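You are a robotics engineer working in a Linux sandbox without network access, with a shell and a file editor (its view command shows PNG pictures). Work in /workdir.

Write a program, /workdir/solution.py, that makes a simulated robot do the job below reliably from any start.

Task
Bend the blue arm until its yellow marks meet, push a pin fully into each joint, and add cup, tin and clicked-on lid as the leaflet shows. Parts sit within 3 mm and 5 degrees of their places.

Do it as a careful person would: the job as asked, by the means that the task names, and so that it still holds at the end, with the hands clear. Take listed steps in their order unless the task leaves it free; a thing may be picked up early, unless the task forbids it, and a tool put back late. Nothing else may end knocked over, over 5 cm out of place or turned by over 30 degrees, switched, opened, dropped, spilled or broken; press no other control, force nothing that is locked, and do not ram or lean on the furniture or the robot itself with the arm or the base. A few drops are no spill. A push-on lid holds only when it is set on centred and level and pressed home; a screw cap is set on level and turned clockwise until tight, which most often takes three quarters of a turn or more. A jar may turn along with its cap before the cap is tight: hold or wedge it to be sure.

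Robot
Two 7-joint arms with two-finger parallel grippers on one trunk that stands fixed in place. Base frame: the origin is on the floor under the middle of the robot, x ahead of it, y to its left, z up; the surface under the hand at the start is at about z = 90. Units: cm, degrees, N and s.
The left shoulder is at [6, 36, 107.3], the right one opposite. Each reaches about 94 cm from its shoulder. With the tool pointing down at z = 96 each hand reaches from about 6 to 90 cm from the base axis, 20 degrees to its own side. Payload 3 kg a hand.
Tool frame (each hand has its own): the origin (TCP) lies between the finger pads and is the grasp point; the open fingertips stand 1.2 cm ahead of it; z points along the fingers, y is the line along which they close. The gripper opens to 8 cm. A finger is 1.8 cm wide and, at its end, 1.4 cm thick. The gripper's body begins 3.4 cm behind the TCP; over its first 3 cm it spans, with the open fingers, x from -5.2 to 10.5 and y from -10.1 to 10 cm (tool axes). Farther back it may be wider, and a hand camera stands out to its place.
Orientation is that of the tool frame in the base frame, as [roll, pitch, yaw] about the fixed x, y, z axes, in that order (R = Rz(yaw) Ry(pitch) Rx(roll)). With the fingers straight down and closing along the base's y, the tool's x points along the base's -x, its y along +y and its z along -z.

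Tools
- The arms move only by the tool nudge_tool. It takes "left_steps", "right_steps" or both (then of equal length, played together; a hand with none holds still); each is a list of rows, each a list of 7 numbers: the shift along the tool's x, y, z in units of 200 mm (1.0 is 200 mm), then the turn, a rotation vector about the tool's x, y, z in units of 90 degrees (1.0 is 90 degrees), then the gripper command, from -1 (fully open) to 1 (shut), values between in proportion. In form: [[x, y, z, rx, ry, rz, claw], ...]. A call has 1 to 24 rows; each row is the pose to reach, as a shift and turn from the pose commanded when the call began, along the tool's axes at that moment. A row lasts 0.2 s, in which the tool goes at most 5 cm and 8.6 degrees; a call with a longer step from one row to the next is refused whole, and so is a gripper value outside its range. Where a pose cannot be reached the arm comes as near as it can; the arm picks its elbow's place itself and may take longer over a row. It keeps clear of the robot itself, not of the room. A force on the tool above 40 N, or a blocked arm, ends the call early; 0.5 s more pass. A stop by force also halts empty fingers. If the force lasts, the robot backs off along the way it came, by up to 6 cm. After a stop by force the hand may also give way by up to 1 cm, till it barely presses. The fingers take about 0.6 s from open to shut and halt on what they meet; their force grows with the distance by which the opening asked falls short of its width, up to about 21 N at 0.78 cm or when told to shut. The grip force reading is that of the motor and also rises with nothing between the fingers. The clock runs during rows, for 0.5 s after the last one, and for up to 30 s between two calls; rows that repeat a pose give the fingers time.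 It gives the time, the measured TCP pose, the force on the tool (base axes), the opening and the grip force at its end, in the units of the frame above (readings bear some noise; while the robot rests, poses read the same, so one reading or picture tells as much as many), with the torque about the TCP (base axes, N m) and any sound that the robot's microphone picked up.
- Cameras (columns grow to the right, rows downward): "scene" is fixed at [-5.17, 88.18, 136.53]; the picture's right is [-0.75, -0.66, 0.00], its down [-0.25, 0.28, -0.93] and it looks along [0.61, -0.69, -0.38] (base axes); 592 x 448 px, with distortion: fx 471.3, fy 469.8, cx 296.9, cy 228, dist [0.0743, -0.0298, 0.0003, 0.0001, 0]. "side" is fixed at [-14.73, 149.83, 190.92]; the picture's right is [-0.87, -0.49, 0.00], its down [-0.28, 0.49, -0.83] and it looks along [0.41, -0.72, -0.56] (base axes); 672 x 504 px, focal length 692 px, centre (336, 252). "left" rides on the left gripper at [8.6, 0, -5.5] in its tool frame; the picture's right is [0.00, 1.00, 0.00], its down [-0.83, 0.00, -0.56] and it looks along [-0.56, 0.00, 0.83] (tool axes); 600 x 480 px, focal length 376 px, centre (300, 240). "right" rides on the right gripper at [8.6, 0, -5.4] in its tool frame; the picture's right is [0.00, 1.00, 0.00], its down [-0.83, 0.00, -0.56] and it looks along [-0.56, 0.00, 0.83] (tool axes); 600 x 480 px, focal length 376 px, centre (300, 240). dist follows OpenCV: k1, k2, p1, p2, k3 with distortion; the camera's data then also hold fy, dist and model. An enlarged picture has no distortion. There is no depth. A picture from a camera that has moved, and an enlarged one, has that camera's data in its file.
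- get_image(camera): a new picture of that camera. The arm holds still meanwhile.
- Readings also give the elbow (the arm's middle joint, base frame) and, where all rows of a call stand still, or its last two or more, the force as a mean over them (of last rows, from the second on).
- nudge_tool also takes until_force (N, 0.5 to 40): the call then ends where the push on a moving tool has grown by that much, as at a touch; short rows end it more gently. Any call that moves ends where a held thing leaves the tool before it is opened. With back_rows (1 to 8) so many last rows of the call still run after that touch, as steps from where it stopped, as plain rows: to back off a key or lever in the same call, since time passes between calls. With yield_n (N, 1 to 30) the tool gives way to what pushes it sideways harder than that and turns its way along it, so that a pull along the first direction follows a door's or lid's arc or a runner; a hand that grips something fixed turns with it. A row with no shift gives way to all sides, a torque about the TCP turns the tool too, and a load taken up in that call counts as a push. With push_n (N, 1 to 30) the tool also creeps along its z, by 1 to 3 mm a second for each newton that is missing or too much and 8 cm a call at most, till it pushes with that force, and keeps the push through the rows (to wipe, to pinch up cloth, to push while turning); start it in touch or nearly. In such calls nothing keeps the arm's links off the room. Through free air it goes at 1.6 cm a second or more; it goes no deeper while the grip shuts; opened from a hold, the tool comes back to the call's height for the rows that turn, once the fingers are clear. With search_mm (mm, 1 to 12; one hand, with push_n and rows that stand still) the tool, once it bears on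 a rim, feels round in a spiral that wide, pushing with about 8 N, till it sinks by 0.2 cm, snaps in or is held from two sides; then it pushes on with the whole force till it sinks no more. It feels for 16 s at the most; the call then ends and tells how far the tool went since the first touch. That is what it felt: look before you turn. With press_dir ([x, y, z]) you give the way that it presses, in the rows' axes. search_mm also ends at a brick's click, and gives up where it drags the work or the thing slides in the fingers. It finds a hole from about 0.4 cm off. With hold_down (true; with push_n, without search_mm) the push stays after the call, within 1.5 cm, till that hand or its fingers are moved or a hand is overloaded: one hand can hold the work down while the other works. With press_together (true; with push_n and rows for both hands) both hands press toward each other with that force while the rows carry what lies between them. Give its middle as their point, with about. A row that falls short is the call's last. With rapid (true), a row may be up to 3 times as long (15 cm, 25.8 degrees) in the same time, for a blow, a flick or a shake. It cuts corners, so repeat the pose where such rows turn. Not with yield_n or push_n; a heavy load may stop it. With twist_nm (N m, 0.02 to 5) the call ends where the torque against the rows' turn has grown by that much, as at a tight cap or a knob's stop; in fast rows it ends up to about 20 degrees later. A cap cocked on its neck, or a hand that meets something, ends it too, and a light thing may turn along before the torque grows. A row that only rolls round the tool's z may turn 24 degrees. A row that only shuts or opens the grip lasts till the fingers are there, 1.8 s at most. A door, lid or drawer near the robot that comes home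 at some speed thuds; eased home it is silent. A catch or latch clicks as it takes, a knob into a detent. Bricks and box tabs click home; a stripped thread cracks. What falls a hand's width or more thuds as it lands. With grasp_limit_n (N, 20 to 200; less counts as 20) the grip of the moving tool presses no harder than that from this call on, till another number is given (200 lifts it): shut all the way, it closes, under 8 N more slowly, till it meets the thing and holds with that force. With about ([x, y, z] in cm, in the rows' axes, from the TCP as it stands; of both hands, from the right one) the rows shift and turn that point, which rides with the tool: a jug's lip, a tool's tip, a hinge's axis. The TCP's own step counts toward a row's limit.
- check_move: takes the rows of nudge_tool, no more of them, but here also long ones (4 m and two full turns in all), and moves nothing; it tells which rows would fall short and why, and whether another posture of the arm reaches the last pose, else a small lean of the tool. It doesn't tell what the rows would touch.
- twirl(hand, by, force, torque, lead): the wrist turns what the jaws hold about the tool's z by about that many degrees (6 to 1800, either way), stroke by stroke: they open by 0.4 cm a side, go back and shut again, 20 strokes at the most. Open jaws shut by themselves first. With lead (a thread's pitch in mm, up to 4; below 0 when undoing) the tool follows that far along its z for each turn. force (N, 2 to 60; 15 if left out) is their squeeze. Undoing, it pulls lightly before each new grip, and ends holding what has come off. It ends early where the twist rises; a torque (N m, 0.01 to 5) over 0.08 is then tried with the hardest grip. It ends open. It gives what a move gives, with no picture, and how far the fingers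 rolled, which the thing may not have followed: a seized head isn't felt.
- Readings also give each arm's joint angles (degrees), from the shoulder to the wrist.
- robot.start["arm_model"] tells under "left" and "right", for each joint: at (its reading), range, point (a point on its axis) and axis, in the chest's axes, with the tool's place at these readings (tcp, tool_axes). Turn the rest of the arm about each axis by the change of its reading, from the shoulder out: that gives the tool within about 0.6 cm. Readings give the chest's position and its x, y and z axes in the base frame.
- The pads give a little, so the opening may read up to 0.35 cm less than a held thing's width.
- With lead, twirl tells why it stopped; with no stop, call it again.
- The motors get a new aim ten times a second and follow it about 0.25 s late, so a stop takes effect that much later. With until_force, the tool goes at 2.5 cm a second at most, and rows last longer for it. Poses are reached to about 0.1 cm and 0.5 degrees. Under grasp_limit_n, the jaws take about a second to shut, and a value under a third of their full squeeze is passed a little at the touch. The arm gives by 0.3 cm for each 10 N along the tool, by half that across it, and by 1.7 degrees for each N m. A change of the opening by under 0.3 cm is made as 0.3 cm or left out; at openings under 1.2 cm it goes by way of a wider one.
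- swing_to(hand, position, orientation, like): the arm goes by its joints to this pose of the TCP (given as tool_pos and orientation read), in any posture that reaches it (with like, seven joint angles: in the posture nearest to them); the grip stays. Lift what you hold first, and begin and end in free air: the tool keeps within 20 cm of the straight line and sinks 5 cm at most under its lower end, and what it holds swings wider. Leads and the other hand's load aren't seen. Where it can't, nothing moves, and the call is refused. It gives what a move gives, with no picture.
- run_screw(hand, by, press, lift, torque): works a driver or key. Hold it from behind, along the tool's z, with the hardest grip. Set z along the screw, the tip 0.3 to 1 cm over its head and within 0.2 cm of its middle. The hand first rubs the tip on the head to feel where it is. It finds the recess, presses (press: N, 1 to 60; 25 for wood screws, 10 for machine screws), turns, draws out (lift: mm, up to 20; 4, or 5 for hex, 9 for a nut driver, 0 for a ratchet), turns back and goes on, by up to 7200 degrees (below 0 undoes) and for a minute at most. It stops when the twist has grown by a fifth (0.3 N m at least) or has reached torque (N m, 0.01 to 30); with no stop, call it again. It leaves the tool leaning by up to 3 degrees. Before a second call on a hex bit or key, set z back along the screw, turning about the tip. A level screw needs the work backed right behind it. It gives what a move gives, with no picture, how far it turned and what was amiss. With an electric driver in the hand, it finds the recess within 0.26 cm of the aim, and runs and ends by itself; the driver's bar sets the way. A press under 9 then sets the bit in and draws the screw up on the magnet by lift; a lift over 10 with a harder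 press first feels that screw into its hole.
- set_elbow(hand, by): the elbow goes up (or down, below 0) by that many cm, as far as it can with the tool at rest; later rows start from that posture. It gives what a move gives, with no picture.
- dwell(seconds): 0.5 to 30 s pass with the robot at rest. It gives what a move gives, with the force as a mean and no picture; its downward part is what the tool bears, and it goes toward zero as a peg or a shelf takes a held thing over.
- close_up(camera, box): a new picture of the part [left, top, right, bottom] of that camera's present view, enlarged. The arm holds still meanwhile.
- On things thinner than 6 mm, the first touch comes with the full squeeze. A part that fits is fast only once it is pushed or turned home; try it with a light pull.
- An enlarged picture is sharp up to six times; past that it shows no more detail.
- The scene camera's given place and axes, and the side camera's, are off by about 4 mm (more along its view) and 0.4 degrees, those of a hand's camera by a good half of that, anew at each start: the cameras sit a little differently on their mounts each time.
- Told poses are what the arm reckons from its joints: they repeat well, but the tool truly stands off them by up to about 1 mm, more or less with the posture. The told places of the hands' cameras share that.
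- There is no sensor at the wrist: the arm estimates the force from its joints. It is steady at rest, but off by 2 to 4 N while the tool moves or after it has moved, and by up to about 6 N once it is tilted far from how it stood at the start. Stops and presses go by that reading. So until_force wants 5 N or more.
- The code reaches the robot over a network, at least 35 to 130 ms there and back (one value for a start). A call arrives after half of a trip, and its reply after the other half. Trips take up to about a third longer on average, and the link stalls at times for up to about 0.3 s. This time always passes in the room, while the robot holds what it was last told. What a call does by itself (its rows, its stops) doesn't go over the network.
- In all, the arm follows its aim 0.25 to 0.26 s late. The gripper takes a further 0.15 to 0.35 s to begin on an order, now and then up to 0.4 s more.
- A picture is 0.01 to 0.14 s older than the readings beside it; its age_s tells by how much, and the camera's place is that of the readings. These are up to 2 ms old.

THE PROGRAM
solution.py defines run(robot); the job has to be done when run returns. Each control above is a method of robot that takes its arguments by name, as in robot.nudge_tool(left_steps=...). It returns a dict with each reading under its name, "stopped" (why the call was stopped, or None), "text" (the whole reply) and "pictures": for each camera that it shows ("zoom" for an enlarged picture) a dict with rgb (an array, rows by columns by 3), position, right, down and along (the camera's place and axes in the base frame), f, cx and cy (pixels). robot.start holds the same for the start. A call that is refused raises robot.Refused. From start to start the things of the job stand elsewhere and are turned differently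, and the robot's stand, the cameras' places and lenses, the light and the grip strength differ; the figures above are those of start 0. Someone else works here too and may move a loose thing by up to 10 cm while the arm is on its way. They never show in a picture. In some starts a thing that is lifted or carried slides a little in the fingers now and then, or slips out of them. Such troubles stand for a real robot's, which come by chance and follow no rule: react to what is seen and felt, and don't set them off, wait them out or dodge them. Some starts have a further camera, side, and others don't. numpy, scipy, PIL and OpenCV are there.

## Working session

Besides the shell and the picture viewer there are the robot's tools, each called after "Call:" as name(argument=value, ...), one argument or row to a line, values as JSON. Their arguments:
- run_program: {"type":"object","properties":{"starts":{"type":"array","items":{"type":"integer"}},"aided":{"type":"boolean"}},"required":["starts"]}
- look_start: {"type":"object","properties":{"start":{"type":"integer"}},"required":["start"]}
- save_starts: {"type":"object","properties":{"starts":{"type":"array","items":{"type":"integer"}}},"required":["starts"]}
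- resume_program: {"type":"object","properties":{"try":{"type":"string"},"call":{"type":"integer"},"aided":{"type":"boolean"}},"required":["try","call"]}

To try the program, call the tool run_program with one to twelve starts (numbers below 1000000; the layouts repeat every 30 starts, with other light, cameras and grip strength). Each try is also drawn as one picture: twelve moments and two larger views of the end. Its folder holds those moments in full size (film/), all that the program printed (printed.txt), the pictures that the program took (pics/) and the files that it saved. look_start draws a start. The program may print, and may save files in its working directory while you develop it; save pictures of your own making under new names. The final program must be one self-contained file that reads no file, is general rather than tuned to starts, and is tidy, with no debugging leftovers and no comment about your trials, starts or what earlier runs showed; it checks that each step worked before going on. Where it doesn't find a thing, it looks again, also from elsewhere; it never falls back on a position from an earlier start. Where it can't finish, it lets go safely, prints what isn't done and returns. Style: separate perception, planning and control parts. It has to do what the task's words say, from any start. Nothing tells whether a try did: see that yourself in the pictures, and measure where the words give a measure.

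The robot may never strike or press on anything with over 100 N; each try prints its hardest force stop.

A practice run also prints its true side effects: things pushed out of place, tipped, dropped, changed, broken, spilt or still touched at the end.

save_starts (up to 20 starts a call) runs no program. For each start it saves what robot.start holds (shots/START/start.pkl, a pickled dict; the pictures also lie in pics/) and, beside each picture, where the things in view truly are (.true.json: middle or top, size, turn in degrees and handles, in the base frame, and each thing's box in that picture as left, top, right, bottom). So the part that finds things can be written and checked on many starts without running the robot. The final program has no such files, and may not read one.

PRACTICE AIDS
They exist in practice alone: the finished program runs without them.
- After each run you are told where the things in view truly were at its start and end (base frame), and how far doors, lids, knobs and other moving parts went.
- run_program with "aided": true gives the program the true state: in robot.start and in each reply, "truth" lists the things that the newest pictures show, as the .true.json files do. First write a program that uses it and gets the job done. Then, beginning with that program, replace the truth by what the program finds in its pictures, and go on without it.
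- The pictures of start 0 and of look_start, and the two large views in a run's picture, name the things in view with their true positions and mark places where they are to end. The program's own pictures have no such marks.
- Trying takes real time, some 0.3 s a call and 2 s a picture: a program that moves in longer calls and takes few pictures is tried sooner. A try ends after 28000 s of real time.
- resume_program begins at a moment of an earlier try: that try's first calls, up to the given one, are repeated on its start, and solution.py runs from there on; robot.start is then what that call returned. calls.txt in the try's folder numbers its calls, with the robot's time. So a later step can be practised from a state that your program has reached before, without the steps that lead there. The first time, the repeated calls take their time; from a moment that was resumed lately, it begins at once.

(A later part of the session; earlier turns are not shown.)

```bash
cd /workdir && ls && wc -l src/*.py dev/*.py && cat src/k_job.py
```

```text
__pycache__
build.sh
dev
mont.py
pics
runs
shots
solution.py
src
start0
tab.py
   222 src/a_geometry.py
   224 src/b_shapes.py
   220 src/c_edges.py
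   103 src/d_find.py
    99 src/d_parts.py
   199 src/e_tracker.py
    58 src/f_kinematics.py
   275 src/g_motion.py
    27 src/g_move_looks.py
   320 src/h_ways.py
   164 src/j_control.py
   338 src/k_job.py
    36 dev/ba0.py
    21 dev/c1.py
    11 dev/c10.py
     9 dev/c11.py
    29 dev/c12.py
     7 dev/c13.py
    12 dev/c14.py
     7 dev/c15.py
    16 dev/c16.py
     9 dev/c2.py
    10 dev/c3.py
    14 dev/c4.py
     4 dev/c5.py
    13 dev/c6.py
    12 dev/c7.py
     7 dev/c8.py
    13 dev/c9.py
    21 dev/data.py
    17 dev/e1.py
    27 dev/e2.py
    32 dev/e3.py
    25 dev/e4.py
    15 dev/e5.py
    21 dev/e6.py
    16 dev/e7.py
     7 dev/e8.py
    16 dev/env.py
    17 dev/fitpin.py
    24 dev/fitrev.py
    59 dev/fitshape.py
    15 dev/handview.py
    22 dev/ik1.py
    44 dev/lib0.py
    49 dev/lib1.py
    25 dev/log.py
    22 dev/null1.py
    10 dev/shape0.py
    13 dev/t1.py
    24 dev/t2.py
    19 dev/t3.py
     9 dev/t4.py
    38 dev/tplan.py
    16 dev/tscene.py
    11 dev/util.py
     7 dev/v1.py
  3100 total


# --------------------------------------------------------------------------
# Control: looking, bending and carrying
# --------------------------------------------------------------------------

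TOUCH = {"until_force": 12.0}
# Places from which the camera sees the marks, in the turret's frame.
ARM_EYES = (vec(-28, -6, 30), vec(-22, -20, 34), vec(-24, 10, 32))


class Worker:
    """Carries out single steps, each checked by sight or touch. One that fails ends in free air."""

    def __init__(self, robot):
        self.mover, self.tracker = Mover(robot), Tracker()
        self.scene, self.planner = self.tracker.scene, self.mover.planner
        self.held = self.hold = self.carrier = None

    def look_from(self, eye, target, names=HANDS):
        known = self.scene.arm is not None
        obstacles = self.scene.solids() if known else UNKNOWN
        way = self.mover.cheapest([look_ways(eye, target, obstacles, obstacles if known else ())], names, 60, 4)
        if way is None:
            raise Setback("there is no place to look from")
        hand = self.mover.begin(way)
        log("  from", hand.name, (hand.aim @ CAMERA).p, hand.joints, way.cost)
        hand.set_gap(8.0)
        return hand

    def observe(self, hand):
        """Take a picture and bring the scene up to date."""
        view = hand.picture()
        view.shows_arm = self.tracker.follow_arm(view)
        self.tracker.follow_parts(view, self.held)
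        log("  look", view.shows_arm, self.scene.arm, " ".join("%d" % min(9, 10 * q) if n > 12 else "-" for n, q in zip(*self.tracker.last.parts)), self.tracker.last.count, [(t.kind, t.pose.p) for t in self.scene.things if not t.sure], truth_arm(self.mover.readings))
        return view

    def close_look(self, hand, view, thing):
        """An enlarged picture of the part of a view in which a thing is expected."""
        pixels = view.project(thing.skin())
        low, high = pixels.min(0) - 35, pixels.max(0) + 35
        half = view.size * min(1.0, ((high - low) / view.size).max()) / 2
        middle = np.clip((low + high) / 2, half, view.size - half)
        close = hand.picture(np.concatenate([middle - half, middle + half]).round())
        close.camera = self.tracker.camera(close, self.tracker.mounts)
        return close

    def survey(self, shift):
        for hand in self.mover.hands.values():
            hand.go(hand.pose.shifted(Z * max(0, 130 - hand.pose.p[2])), pace=4)
        views = [self.look_from(eye + shift, target, [name]).picture() for name, eye, target in SURVEY]
        if not self.tracker.survey(views):
            raise Setback("the blue arm was not found")
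        log("survey", self.scene.arm, self.tracker.mounts, [(t.kind, t.pose.p) for t in self.scene.things], [(k, p.p, azimuth(p.R[:, 0])) for k, (_, p) in self.scene.furniture.items()])

    def inspect_arm(self):
        """Look at the blue arm from the side that bears its marks, and see that its parts are in place."""
        frame, seen = link_poses(self.scene.arm)[1], False
        for eye in ARM_EYES:
            view = self.observe(self.look_from(frame(eye), frame(vec(-4, -7, 15))))
            seen = view.shows_arm or self.tracker.find_joints([view]) or seen
            if seen and all(thing.confirmed for thing in self.scene.riders()):
                return
        if not seen:
            raise Setback("the blue arm cannot be made out")
        for thing in self.scene.riders():
            if not thing.confirmed:
                print(f"The {thing.slot} is not seen in its place.")
                self.scene.lose(thing)

    def inspect_spot(self, spot):
        return self.observe(self.look_from(spot + vec(-12, 0, 34), spot))

    def checked(self, hand, ways):
        """The cheapest of the ways that the hand can take from where it stands."""
        for way in sorted(ways, key=lambda way: way.cost):
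            if self.planner.still_open(hand.name, way, self.mover.postures(hand.name)):
                return way
        raise Setback("the way is no longer free")

    def bend(self, joint, way):
        scene, grip, opening = self.scene, way.choice, way.steps[0].gap
        hand = self.mover.begin(way)
        log("bend", joint, hand.name, hand.joints, way.cost, grip.link)
        self.observe(hand)
        way = self.checked(hand, bend_ways(scene, joint, [grip]))
        hand.set_gap(opening)
        hand.go(*way.poses[:2])
        try:
            if hand.go(way.poses[2], pace=0.5, **TOUCH):
                raise Setback("the hand met something")
            hand.set_gap(0.0)
            if abs(hand.gap - grip.width) > 0.5:
                raise Setback("the link is not between the fingers")
            frame = link_poses(scene.arm)[joint + 1]
            turned = hand.turn_about(frame.p, frame.R @ (X if joint else Z), -scene.arm[4 + joint])
            log("  turned", turned, hand.force, (hand.aim.inverse() @ hand.pose).p)
            scene.set_arm(with_angle(scene.arm, joint, scene.arm[4 + joint] + turned))
        finally:
            self.tracker.loosen(np.where(np.arange(4) == joint, 2.0, 0.7))
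            hand.set_gap(opening)
            hand.go(hand.aim.backed(9))

    def sighted(self, hand, way):
        """The poses of a way to pick a thing up, for the place where a new picture shows it."""
        thing, expected = way.thing, way.steps[2].pose(way.hold.seat.p)
        view = self.observe(hand)
        log("  seen", thing.view is view, thing.pose.p, thing.pose.z)
        if not thing.sure or np.linalg.norm(thing.pose.p - expected) > 2:
            raise Setback(f"the {thing.kind} is not where it was")
        return self.checked(hand, pick_ways(self.scene, thing, [way.hold], way.choice)).poses[:3]

    def pick(self, way):
        thing, hold = way.thing, way.hold
        hand = self.mover.begin(way)
        log("pick", thing.kind, thing.pose.p, hand.name, hand.joints, way.cost, hold.seat.z, hold.width, way.choice)
        hand.set_gap(8.0)
        clear, raised, grip = self.sighted(hand, way)
        hand.set_gap(hold.opening)
        try:
            if hand.go(clear, raised, pace=0.5, **TOUCH):
                raise Setback(f"the hand met something above the {thing.kind}")
            clear, raised, grip = self.sighted(hand, way)
            if hand.go(raised, grip, pace=0.4, **TOUCH):
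                raise Setback(f"the hand met something at the {thing.kind}")
            hand.set_gap(0.0)
            log("  grip", hand.gap, hand.force)
            if not hold.fits(hand.gap):
                raise Setback(f"the {thing.kind} is not between the fingers")
        except Setback:
            hand.set_gap(hold.opening)
            hand.go(raised, clear, pace=1.0)
            hand.set_gap(8.0)
            self.observe(hand)
            raise
        self.held, self.hold, self.carrier = thing, hold, hand
        hand.go(raised, clear, pace=1.0)
        self.inspect_load()

    def inspect_load(self):
        """Make sure that the part is still held, and measure how it sits between the fingers."""
        hand, thing = self.carrier, self.held
        thing.pose = hand.pose @ self.hold.seat
        if not self.hold.fits(hand.gap):
            self.held = None
            self.scene.lose(thing)
            raise Setback(f"the {thing.kind} slipped out of the fingers")
        view = self.close_look(hand, self.observe(hand), thing)
        pose = self.tracker.in_hand(thing, view)
        log("  held", self.tracker.last.quality, self.tracker.last.count, pose and ((view.tool.inverse() @ pose).p, (view.tool.inverse() @ pose).z), "true", truth(self.mover.readings, thing, view.tool))
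        if pose is not None:
            thing.pose, self.hold = pose, self.hold.seated(view.tool.inverse() @ pose)

    def lined_up(self, hand, way):
        """A way to put the held part down, for how it and its goal stand in a new picture."""
        self.inspect_load()
        goal = slot_goal(self.scene, way.goal.slot) if way.goal.slot else way.goal
        return self.checked(hand, place_ways(self.scene, self.held, [self.hold], goal, way.choice))

    def place(self, way):
        thing, hand = self.held, self.mover.begin(way)
        log("place", thing.kind, hand.joints, way.cost, way.choice, way.goal.pose.p)
        back = [hand.aim]
        try:
            way = self.lined_up(hand, way)
            back = way.poses[1::-1]
            if hand.go(*way.poses[:2], pace=0.5, **TOUCH):
                raise Setback(f"the {thing.kind} met something on its way")
            way = self.lined_up(hand, way)
            goal, (_, before, inside, *pressing, after, clear) = way.goal, way.poses
            hand.go(before)
            stopped = hand.go(inside, pace=0.2, until_force=9.0)
            short = (inside.p - hand.pose.p) @ goal.way
            log("  in", stopped, short, hand.force, goal.pose.p)
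            if short > 0.35 or not self.hold.fits(hand.gap):
                self.tracker.loosen((0.4, 0.7, 0.7, 0.7))
                raise Setback(f"the {thing.kind} did not go in")
            thing.pose = goal.pose
            if goal.slot == "lid":
                self.press_lid(hand)
        except Setback:
            hand.go(*back, pace=0.8)
            raise
        hand.set_gap(self.hold.opening)
        self.held = None
        try:
            if pressing:
                self.press_pin(hand, thing, goal, *pressing)
            if goal.slot:
                self.scene.attach(thing, goal.slot, goal.link)
                self.tracker.loosen((0.4, 1.0, 1.0, 1.0))
        finally:
            hand.go(after, clear, pace=1.0)

    def press_pin(self, hand, pin, goal, behind, home):
        """Push a pin home with the shut fingers. It is home where they are stopped at its seat."""
        hand.go(behind, pace=0.5)
        hand.set_gap(0.0)
        for force in (12.0, 25.0):
            stopped = hand.go(home.shifted((0.5 + 0.035 * force) * goal.way), pace=0.15, until_force=force)
            short = (home.p - hand.pose.p) @ goal.way
            log("  pressed", stopped, short, hand.force)
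            if -0.6 < short < 0.4:
                return
        self.scene.lose(pin)
        raise Setback("the pin did not go home")

    def press_lid(self, hand):
        """Follow the ring as it sinks by the joints' play, then press along the tin until the lid snaps."""
        sunk, poses = sinking(self.scene.arm, hand.aim)
        down, hand.heard = -link_poses(sunk)[4].z, ""
        hand.go(*poses, pace=0.2, until_force=15.0)
        self.scene.set_arm(sunk)
        self.tracker.loosen((0.4, 1.5, 1.5, 1.5))
        for _ in range(14):
            log("  lid", hand.pose.p, hand.force, hand.heard)
            if "snap" in hand.heard or "click" in hand.heard:
                self.held.pose = slot_goal(self.scene, "lid").pose
                return hand.go(hand.pose.shifted(-0.1 * down), pace=0.3)
            if -hand.force @ down > 33 or hand.go(hand.aim.shifted(0.2 * down), pace=0.1):
                break
        raise Setback("the lid did not click")


# --------------------------------------------------------------------------
# The job
# --------------------------------------------------------------------------

# How far from its mark each joint may stand before its pin is in, and after.
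MARK_TOLERANCE = {False: (0.8, 1.5, 1.5, 1.5), True: (2.0, 2.0, 2.0, 2.0)}
ATTEMPTS = 10


class Job:
    """Goes through the leaflet, always taking up the first step that is not done."""

    def __init__(self, robot):
        self.worker = Worker(robot)
        self.mover, self.tracker, self.scene = self.worker.mover, self.worker.tracker, self.worker.scene
        self.transfers = Transfers(self.mover.planner, self.scene, self.mover.postures)

    def undone(self):
        if self.scene.arm is None:
            return ["survey", *JOINTS, *SLOTS]
        bent = [name for joint, name in enumerate(JOINTS)
                if abs(self.scene.arm[4 + joint]) > MARK_TOLERANCE[self.scene.filled(SLOTS[joint])][joint]]
        return bent + [slot for slot in SLOTS if not self.scene.filled(slot)]

    def survey(self, attempt):
        self.worker.survey(np.append(3 * min(attempt, 1) * polar(140 * attempt), 0))
        for kind in COUNTS:
            self.search(kind, 4)

    def search(self, kind, looks):
        """Look for missing parts of a kind, beginning where they were last."""
        near = next((thing.pose.p for thing in self.scene.loose(kind) if not thing.sure), self.scene.arm[:3])
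        for _ in range(looks):
            spot = self.tracker.next_to_search(near) if self.tracker.missing(kind) > 0 else None
            if spot is None:
                return
            with contextlib.suppress(Setback):
                self.worker.inspect_spot(spot)

    def bend(self, joint):
        way = self.mover.cheapest([bend_ways(self.scene, joint, grips) for grips in GRIPS[joint]])
        if way is None:
            raise Setback("there is no way to take hold of it")
        try:
            self.worker.bend(joint, way)
        finally:
            self.worker.inspect_arm()

    def fetch(self, kind, goal):
        """Pick up a part for a goal. Gives the goal, or a stop on the way to it, that the grip was chosen for."""
        if not any(thing.sure for thing in self.scene.loose(kind)):
            self.tracker.search_anew()
            self.search(kind, 12)
        things = [thing for thing in self.scene.loose(kind) if thing.sure]
        if not things:
            raise Setback(f"no {kind} is to be seen")
        pair = self.transfers.plan(things, goal)
        if pair is None:
            raise Setback(f"there is no way to bring the {kind} to its place")
        self.worker.pick(pair[0])
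        return pair[1].goal

    def deliver(self, goals):
        """Bring the held part to one of the goals, or else put it down on the table."""
        worker = self.worker
        load = (worker.carrier.name, worker.held, worker.hold)
        way = self.transfers.onward(*load, goals) or self.transfers.onward(*load, table_goals(self.scene, worker.held, 4))
        if way is None:
            raise Setback(f"there is no way to put the {worker.held.kind} down")
        worker.place(way)
        if way.goal.slot:
            worker.inspect_arm()
        else:
            worker.carrier.set_gap(8.0)
            worker.observe(worker.carrier)

    def install(self, slot):
        goal = slot_goal(self.scene, slot)
        self.deliver([goal if self.worker.held else self.fetch(slot.split()[-1], goal)])

    def run(self):
        attempts, step = collections.Counter(), None
        while self.undone():
            step = step if self.worker.held else self.undone()[0]
            if attempts[step] == ATTEMPTS:
                break
            try:
                if step in SLOTS:
                    self.install(step)
                elif step in JOINTS:
                    self.bend(JOINTS.index(step))
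                else:
                    self.survey(attempts[step])
            except Setback as setback:
                print(f"{step.capitalize()}: {setback}.")
                log("SETBACK", setback)
            attempts[step] += 1
        self.finish()

    def finish(self):
        """Put down what is held, take the hands away and tell what is not done."""
        for _ in range(3):
            with contextlib.suppress(Setback):
                if self.worker.held:
                    self.deliver([])
                for name in HANDS:
                    self.mover.park(name, UNKNOWN if self.scene.arm is None else self.scene.solids())
                break
        print("Not done: " + ", ".join(self.undone()) + "." if self.undone() else "Done.")


def run(robot):
    Job(robot).run()
```

```bash
cd /workdir && cat src/a_geometry.py src/b_shapes.py
```

```text
"""Pose the blue training arm, pin its joints, and add tin, lid and cup.

Parts of this file: geometry, shapes, perception, planning, control, the job.
Lengths are in cm, angles in degrees, forces in N, all in the robot's base frame.
"""
import collections
import contextlib
import copy
import itertools
import math

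import cv2
import numpy as np
from scipy.linalg import block_diag
from scipy.spatial.transform import Rotation

# --------------------------------------------------------------------------
# Geometry
# --------------------------------------------------------------------------

X, Y, Z = np.eye(3)
HANDS = ("left", "right")
SIDE = {"left": 1.0, "right": -1.0}
OTHER = {"left": "right", "right": "left"}
TABLE = 90.0


def vec(*values):
    return np.array(values, float)


def unit(v):
    v = np.asarray(v, float)
    return v / np.maximum(np.linalg.norm(v, axis=-1, keepdims=True), 1e-12)


def polar(degrees):
    return vec(math.cos(math.radians(degrees)), math.sin(math.radians(degrees)))


def heading(degrees):
    return np.append(polar(degrees), 0.0)


def azimuth(v):
    return math.degrees(math.atan2(v[1], v[0]))


def angle_between(a, b):
    return math.degrees(math.acos(float(np.clip(unit(a) @ unit(b), -1, 1))))


def spin(degrees):
    """Rotation matrix of a rotation vector that is given in degrees."""
    return cv2.Rodrigues(np.radians(np.asarray(degrees, float)))[0]


def spin_of(matrix):
    return np.degrees(Rotation.from_matrix(matrix).as_rotvec())


def axes(z, x):
    """Axes with the given z, and with x as near to the given one as can be."""
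    z = unit(z)
    x = unit(x - z * (x @ z))
    return np.column_stack([x, np.cross(z, x), z])


def axes_along(z):
    return axes(z, X if abs(unit(z)[0]) < 0.8 else Y)


class Pose:
    """A place p and axes R."""

    def __init__(self, p=(0, 0, 0), R=None):
        self.p = np.array(p, float)
        self.R = np.eye(3) if R is None else R

    def __matmul__(self, other):
        return Pose(self.p + self.R @ other.p, self.R @ other.R)

    def __call__(self, points):
        return np.asarray(points, float) @ self.R.T + self.p

    def inverse(self):
        return Pose(-self.R.T @ self.p, self.R.T)

    def shifted(self, by):
        return Pose(self.p + by, self.R)

    def backed(self, by):
        return self.shifted(-by * self.z)

    def distance(self, other):
        """Length and angle between two poses."""
        return np.linalg.norm(other.p - self.p), np.linalg.norm(spin_of(self.R.T @ other.R))

    def line_to(self, other, step, turn):
        """Evenly spaced poses up to the other one, without this one."""
        length, angle = self.distance(other)
        n = max(1, math.ceil(length / step), math.ceil(angle / turn))
        twist = spin_of(self.R.T @ other.R)
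        return [Pose(self.p + (other.p - self.p) * i / n, self.R @ spin(twist * i / n))
                for i in range(1, n + 1)]

    @property
    def z(self):
        return self.R[:, 2]


def small_pose(six):
    return Pose(six[:3], spin(six[3:6]))


class Solid:
    """A convex body through parallel loops with the same number of corners.

    tint weighs the logarithms of red, green and blue so that the body stands out from what
    lies behind it; it is zero for bare metal and None where the outline is of no use.
    """

    def __init__(self, loops, tint=None, creases=False):
        loops = np.array(loops)
        self.corners, self.numbers = loops.reshape(-1, 3), np.arange(loops.size // 3).reshape(loops.shape[:2])
        self.tint, self.creases = tint, creases
        self.middle = self.corners.mean(0)
        first, n = loops[0], loops.shape[1]
        cap = np.cross(first[n // 3] - first[0], first[2 * n // 3] - first[0])
        sides = np.cross(np.roll(loops[:-1], -1, 1) - loops[:-1], loops[1:] - loops[:-1])
        normals = unit(np.vstack([sides.reshape(-1, 3), cap, cap]))
        anchors = np.vstack([self.corners[:-n], first[0], loops[-1, 0]])
        self.normals = normals * np.sign(((anchors - self.middle) * normals).sum(1))[:, None]
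        self.offsets = (self.normals * anchors).sum(1)

    def clearance(self, points):
        """A lower bound of each point's distance from the body; negative inside."""
        return (points @ self.normals.T - self.offsets).max(-1)

    def hit(self, eye, rays):
        """How many ray lengths from the eye each ray meets the body; inf where it does not."""
        slope = rays @ self.normals.T
        room = self.offsets - self.normals @ eye
        t = room / np.where(np.abs(slope) < 1e-9, 1e-9, slope)
        enter = np.where(slope < 0, t, -np.inf).max(1)
        leave = np.where(slope >= 0, t, np.inf).min(1)
        return np.where((enter < leave) & (enter > 0), enter, np.inf)

    def edges(self, eye):
        """Pairs of corner numbers for the edges that an eye sees as outline or crease."""
        numbers, n = self.numbers, self.numbers.shape[1]
        facing = self.normals @ eye > self.offsets
        sides = facing[:-2].reshape(-1, n)
        faces = np.vstack([np.full(n, facing[-2]), sides, np.full(n, facing[-1])])
        round_shown = (faces[:-1] | faces[1:]) if self.creases else (faces[:-1] != faces[1:])
        return np.vstack([np.dstack([numbers[:-1], numbers[1:]])[sides != np.roll(sides, 1, 1)],
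                          np.dstack([numbers, np.roll(numbers, -1, 1)])[round_shown]])


class Decal:
    """A flat patch on a surface: a mark, a cap or a hole."""

    def __init__(self, loop, normal, tint):
        self.corners, self.normal, self.tint = loop, normal, tint
        self.middle = loop.mean(0)

    def edges(self, eye):
        here = np.arange(len(self.corners))
        facing = unit(eye - self.middle) @ self.normal > 0.3
        return np.column_stack([here, np.roll(here, -1)])[:len(here) if facing else 0]


def circle(radius, centre=(0, 0), n=40):
    a = np.arange(n) * 2 * np.pi / n
    return np.column_stack([np.cos(a), np.sin(a)]) * radius + centre


def rounded(discs, n=48):
    """The outline of the hull of discs, each (u, v, radius)."""
    a = (np.arange(n) + 0.5) * 2 * np.pi / n
    ways = np.column_stack([np.cos(a), np.sin(a)])
    discs = np.asarray(discs, float)
    outer = discs[(ways @ discs[:, :2].T + discs[:, 2]).argmax(1)]
    return outer[:, :2] + ways * outer[:, 2:]


def rectangle(u0, u1, v0, v1):
    return vec((u0, v0), (u1, v0), (u1, v1), (u0, v1))


def dash(degrees, inner, outer, width, centre=(0, 0)):
    c, s = polar(degrees)
    return rectangle(inner, outer, -width / 2, width / 2) @ vec((c, s), (-s, c)) + centre


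def at_x(loop, x):
    return np.column_stack([np.full(len(loop), x), loop])


def at_z(loop, z):
    return np.column_stack([loop, np.full(len(loop), z)])


def slab_x(loop, x0, x1, tint=None):
    return Solid([at_x(loop, x0), at_x(loop, x1)], tint)


def slab_z(loop, z0, z1, tint=None):
    return Solid([at_z(loop, z0), at_z(loop, z1)], tint)


def box(x0, x1, y0, y1, z0, z1, tint=None):
    return slab_z(rectangle(x0, x1, y0, y1), z0, z1, tint)


def lathe(profile, tint=None, creases=False, centre=(0, 0), n=32):
    """A round body about z; its profile lists (z, radius)."""
    return Solid([at_z(circle(radius, centre, n), z) for z, radius in profile], tint, creases)


def drum(z0, z1, radius, tint=None, creases=False, centre=(0, 0), n=40):
    return lathe(((z0, radius), (z1, radius)), tint, creases, centre, n)

# --------------------------------------------------------------------------
# Shapes of the parts and of the robot's hand
# --------------------------------------------------------------------------

BLUE = (-0.5, -0.5, 1.0)
NOT_BLUE = (0.5, 0.5, -1.0)
HOLE = (0.0, 0.0, -1.0)
DARK = (-0.33, -0.33, -0.33)
LIGHT = (0.33, 0.33, 0.33)
METAL = (0.0, 0.0, 0.0)
RED = (1.0, -0.5, -0.5)
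ORANGE = (1.0, 0.0, -1.0)

# The blue arm, drawn with its marks together. Its frame stands on the table under the turret's
# axis, x runs along the three level joints, and the arm reaches toward -y.
JOINTS = ("turret", "shoulder", "elbow", "wrist")
# How far a pinned level joint gives under a load.
PLAY = 3.9
JOINT_RANGES = ((-45, 60), (-30, 45), (-90, 15), (-45, 75))
PLATE = (-9.0, 8.5, -17.5, 9.0)
PLATE_TOP, BASE_TOP, TURRET_TOP = 0.75, 3.8, 5.0
SHOULDER = vec(0, 10.5)
ELBOW = 17 * polar(110)
WRIST = 14 * polar(235)
FRONT = (-2.15, -0.38)
BACK = (-0.13, 1.9)
WRIST_RING = vec(-1.25, -6.7, 0.58)
CUP_RING = vec(-5.8, -13.5, 1.35)
# For each joint: the link that has the mouth of its pin's hole, the mouth, and the way in.
HOLES = (
    (1, np.append(5.52 * polar(121.9), TURRET_TOP), -Z),
    (2, np.append(FRONT[0], 1.9 * polar(80)), X),
    (2, np.append(FRONT[0], ELBOW + 1.9 * polar(70)), X),
    (4, np.append(FRONT[0], 1.9 * polar(90)), X),
)


def blue_arm_links():
    """Solids and decals of base, turret, upper arm, forearm and wrist, each in its own frame."""
    def face_mark(degrees, inner, outer, centre, x):
        return Decal(at_x(dash(degrees, inner, outer, 0.36, centre), x), -X, NOT_BLUE)

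    def top_mark(inner, outer, z):
        return Decal(at_z(dash(195, inner, outer, 0.36), z), Z, NOT_BLUE)

    def cap(centre):
        return Decal(at_x(circle(0.86, centre, 20), FRONT[0] - 0.09), -X, NOT_BLUE)

    def hole(joint):
        _, mouth, way = HOLES[joint]
        return Decal(Pose(mouth, axes_along(way))(at_z(circle(0.33, n=12), 0)), -way, HOLE)

    def motor(centre):
        return slab_x(circle(2.3, centre, 16), BACK[1], 3.5)

    origin, r = vec(0, 0), 1.25
    plate = [(x, y, r) for x in (PLATE[0] + r, PLATE[1] - r) for y in (PLATE[2] + r, PLATE[3] - r)]
    c, s = polar(235)
    cover = rectangle(4.15, 10.3, 3.0, 4.5) @ vec((c, s), (s, -c))
    base = [slab_z(rounded(plate, 16), 0, PLATE_TOP, DARK), drum(PLATE_TOP, BASE_TOP, 7.47, BLUE),
            top_mark(6.67, 7.43, BASE_TOP), drum(PLATE_TOP, CUP_RING[2], 2.42, centre=CUP_RING[:2], n=16)]
    turret = [drum(BASE_TOP, TURRET_TOP, 6.58, BLUE),
              slab_x(rounded([(*SHOULDER, 3.57), (-2.9, TURRET_TOP, 0.1), (2.9, TURRET_TOP, 0.1)]), *BACK, BLUE),
              motor(SHOULDER), top_mark(5.36, 6.56, TURRET_TOP), hole(0),
              face_mark(10, 2.85, 3.52, SHOULDER, BACK[0])]
    upper = [slab_x(rounded([(0, 0, 2.8), (*ELBOW, 2.56)]), *FRONT, BLUE), cap(origin), cap(ELBOW), hole(1), hole(2),
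             face_mark(10, 1.78, 2.62, origin, FRONT[0]), face_mark(125, 1.57, 2.41, ELBOW, FRONT[0])]
    forearm = [slab_x(rounded([(0, 0, 3.28), (*WRIST, 3.18)]), *BACK, BLUE), slab_x(cover, 0.3, 1.6, BLUE),
               motor(origin), motor(WRIST),
               face_mark(125, 2.54, 3.17, origin, BACK[0]), face_mark(40, 2.51, 3.12, WRIST, BACK[0])]
    wrist = [slab_x(rounded([(0, 0, 2.51), (-3.18, 0, 0.99)]), *FRONT, BLUE), cap(origin), hole(3),
             face_mark(40, 1.56, 2.41, origin, FRONT[0]),
             drum(-WRIST_RING[2], WRIST_RING[2], 2.56, METAL, True, WRIST_RING[:2], 24)]
    return base, turret, upper, forearm, wrist


LINKS = blue_arm_links()


def link_poses(values):
    """Frames of the five links for values (x, y, z, yaw, and the four joint angles)."""
    poses = [Pose(values[:3], spin(Z * values[3]))]
    for pivot, axis, angle in zip((vec(0, 0), SHOULDER, ELBOW, WRIST), (Z, X, X, X), values[4:8]):
        poses.append(poses[-1] @ Pose(np.append(0, pivot), spin(axis * angle)))
    return poses


def with_angle(values, joint, angle):
    values = np.array(values, float)
    values[4 + joint] = angle
    return values


def blue_arm(values, links=5):
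    return [(item, pose) for items, pose in zip(LINKS[:links], link_poses(values)) for item in items]


# A pin's frame lies in the middle of its head, with z toward the tip. Tin, lid and cup have
# their frames in the middle of the foot, with z up.
HEAD_RADIUS, HEAD_HALF, SHAFT_RADIUS, PIN_TIP = 0.8, 0.9, 0.3, 4.5
SHAFT = PIN_TIP - HEAD_HALF
TIN_FLANGE, TIN_TOP, LID_FOOT, LID_TOP, CUP_TOP = 4.08, 7.0, 6.2, 3.4, 5.25
PARTS = {
    "pin": [lathe(((-HEAD_HALF, 0.68), (-0.78, HEAD_RADIUS), (0.78, HEAD_RADIUS), (HEAD_HALF, 0.68)), RED, n=24),
            lathe(((HEAD_HALF, SHAFT_RADIUS), (PIN_TIP - 0.3, SHAFT_RADIUS), (PIN_TIP, 0.15)), METAL, n=12)],
    "tin": [lathe(((0, 1.7), (TIN_FLANGE, 2.0)), METAL), drum(TIN_FLANGE, 4.35, 2.35, METAL, n=32),
            drum(4.35, TIN_TOP, 2.0, METAL, n=32), Decal(at_z(circle(1.9, n=32), TIN_TOP), Z, DARK)],
    "lid": [drum(0, 1.22, 2.35, METAL, True, n=32), lathe(((1.22, 2.35), (2.0, 0.88))),
            lathe(((2.0, 0.88), (LID_TOP - 0.12, 0.88), (LID_TOP, 0.76)), METAL, n=24)],
    "cup": [lathe(((0, 1.78), (CUP_TOP, 2.54)), ORANGE)],
}
# Spheres along each part's axis, as (z, radius), that stand for it while it is carried.
BULK = {"pin": ((-0.3, 0.9), (0.3, 0.9), (1.6, 0.4), (2.4, 0.4), (3.3, 0.4), (4.2, 0.4)),
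        "tin": ((1.4, 2.0), (4.2, 2.4), (5.6, 2.2)), "lid": ((1.0, 2.4), (2.6, 1.1)),
        "cup": ((1.5, 2.2), (4.0, 2.7))}

HOLDER = box(-8.5, 8.5, -2.5, 2.5, 0, 4, DARK)
# The leaflet's frame lies in the middle of its lower edge, with x leading behind it.
LEAFLET_WIDTH, LEAFLET_RISE = 42.0, vec(13.5, 0, 26.5)
LEAFLET = Solid([at_z(rectangle(-1, 20, -23, 23), 0), at_z(rectangle(12.5, 15.5, -23, 23), 27)])


def frame_on(place, axis):
    """A frame for a round thing, with x up where the thing lies."""
    return Pose(place, axes(axis, X if abs(axis[2]) > 0.75 else Z))


class Thing:
    """A part, and the view in which it was last seen. One that fills a slot rides on a link of the blue arm."""

    def __init__(self, kind, pose, view=None):
        self.kind, self.pose, self.view = kind, pose, view
        self.slot = self.link = self.seat = None
        self.sure, self.confirmed = True, False

    def placed(self, pose=None):
        return [(item, pose or self.pose) for item in PARTS[self.kind]]

    def skin(self):
        return corners_of(self.placed())[::5]

    def bulk(self):
        return np.array([(*self.pose(Z * z), radius) for z, radius in BULK[self.kind]])

    @property
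    def middle(self):
        return self.bulk()[:, :3].mean(0)


class Scene:
    """What is known of the things on the table."""

    def __init__(self):
        self.arm = None
        self.things = []
        self.furniture = {}

    def loose(self, kind):
        return [thing for thing in self.things if thing.kind == kind and thing.link is None]

    def riders(self):
        return [thing for thing in self.things if thing.link is not None]

    def filled(self, slot):
        return any(thing.slot == slot for thing in self.things)

    def attach(self, thing, slot, link):
        thing.slot, thing.link, thing.confirmed = slot, link, False
        thing.seat = link_poses(self.arm)[link].inverse() @ thing.pose

    def lose(self, thing):
        thing.slot, thing.link, thing.sure = None, None, False

    def set_arm(self, values):
        self.arm = np.array(values, float)
        for thing in self.riders():
            thing.pose = link_poses(self.arm)[thing.link] @ thing.seat

    def floor_at(self, spot):
        """The height of the table, or of the blue arm's plate, under a spot."""
        x, y, _ = link_poses(self.arm)[0].inverse()(spot)
        return TABLE + PLATE_TOP * (PLATE[0] < x < PLATE[1] and PLATE[2] < y < PLATE[3])

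    def assembly(self, arm, links=5):
        """The first links of the blue arm with the parts that ride on them, for given values."""
        frames = link_poses(arm)
        return blue_arm(arm, links) + [part for thing in self.riders() if thing.link < links
                                       for part in thing.placed(frames[thing.link] @ thing.seat)]

    def solids(self, without=(), arm=None, links=5):
        """All placed solids but those of some loose things, with the blue arm as it is or as given."""
        placed = self.assembly(self.arm if arm is None else arm, links) + list(self.furniture.values())
        placed += [part for thing in self.things if thing.link is None and thing not in without for part in thing.placed()]
        return [(item, pose) for item, pose in placed if isinstance(item, Solid)]


# Where a hand's camera is meant to sit in the tool's frame.
CAMERA = Pose((8.6, 0, -5.45), axes(vec(-0.563, 0, 0.826), Y))


# A finger's pad in the tool's x and z: the centre and radius of its rounded corners, and where it begins.
PAD_CORNER, PAD_ROUND, PAD_BACK, PAD_THICKNESS = vec(0.41, 0, 0.73), 0.47, -0.55, 1.42


def fingertip(way):
    """The point of the shut fingers that leads when they move along a direction in the tool's frame."""
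    return PAD_CORNER * (np.sign(way[0].round(3)), 0, 1) + PAD_ROUND * unit(way * (1, 0, 1))


def finger_solids(gap, margin=0.0):
    """The two fingers in the tool's frame."""
    x, _, z = PAD_CORNER
    pad = rounded([(side * u, v, radius + margin) for side in (1, -1)
                   for u, v, radius in ((x, z, PAD_ROUND), (x + PAD_ROUND - 0.02, PAD_BACK + 0.02, 0.02))], 24)
    solids = []
    for sign in (1, -1):
        def section(half, inner, outer, z):
            span = sorted((sign * (gap / 2 + inner - margin), sign * (gap / 2 + outer + margin)))
            return at_z(rectangle(-half - margin, half + margin, *span), z)
        solids += [Solid([np.insert(pad, 1, sign * (gap / 2 + y), 1) for y in (-margin / 3, PAD_THICKNESS + margin)], METAL),
                   Solid([section(1.0, 0.8, 1.6, PAD_BACK + 0.1), section(1.1, 1.0, 2.8, -2.4)]),
                   Solid([section(1.1, 1.0, 2.8, -2.4), section(1.1, 1.0, 2.8, -3.6)])]
    return solids
```

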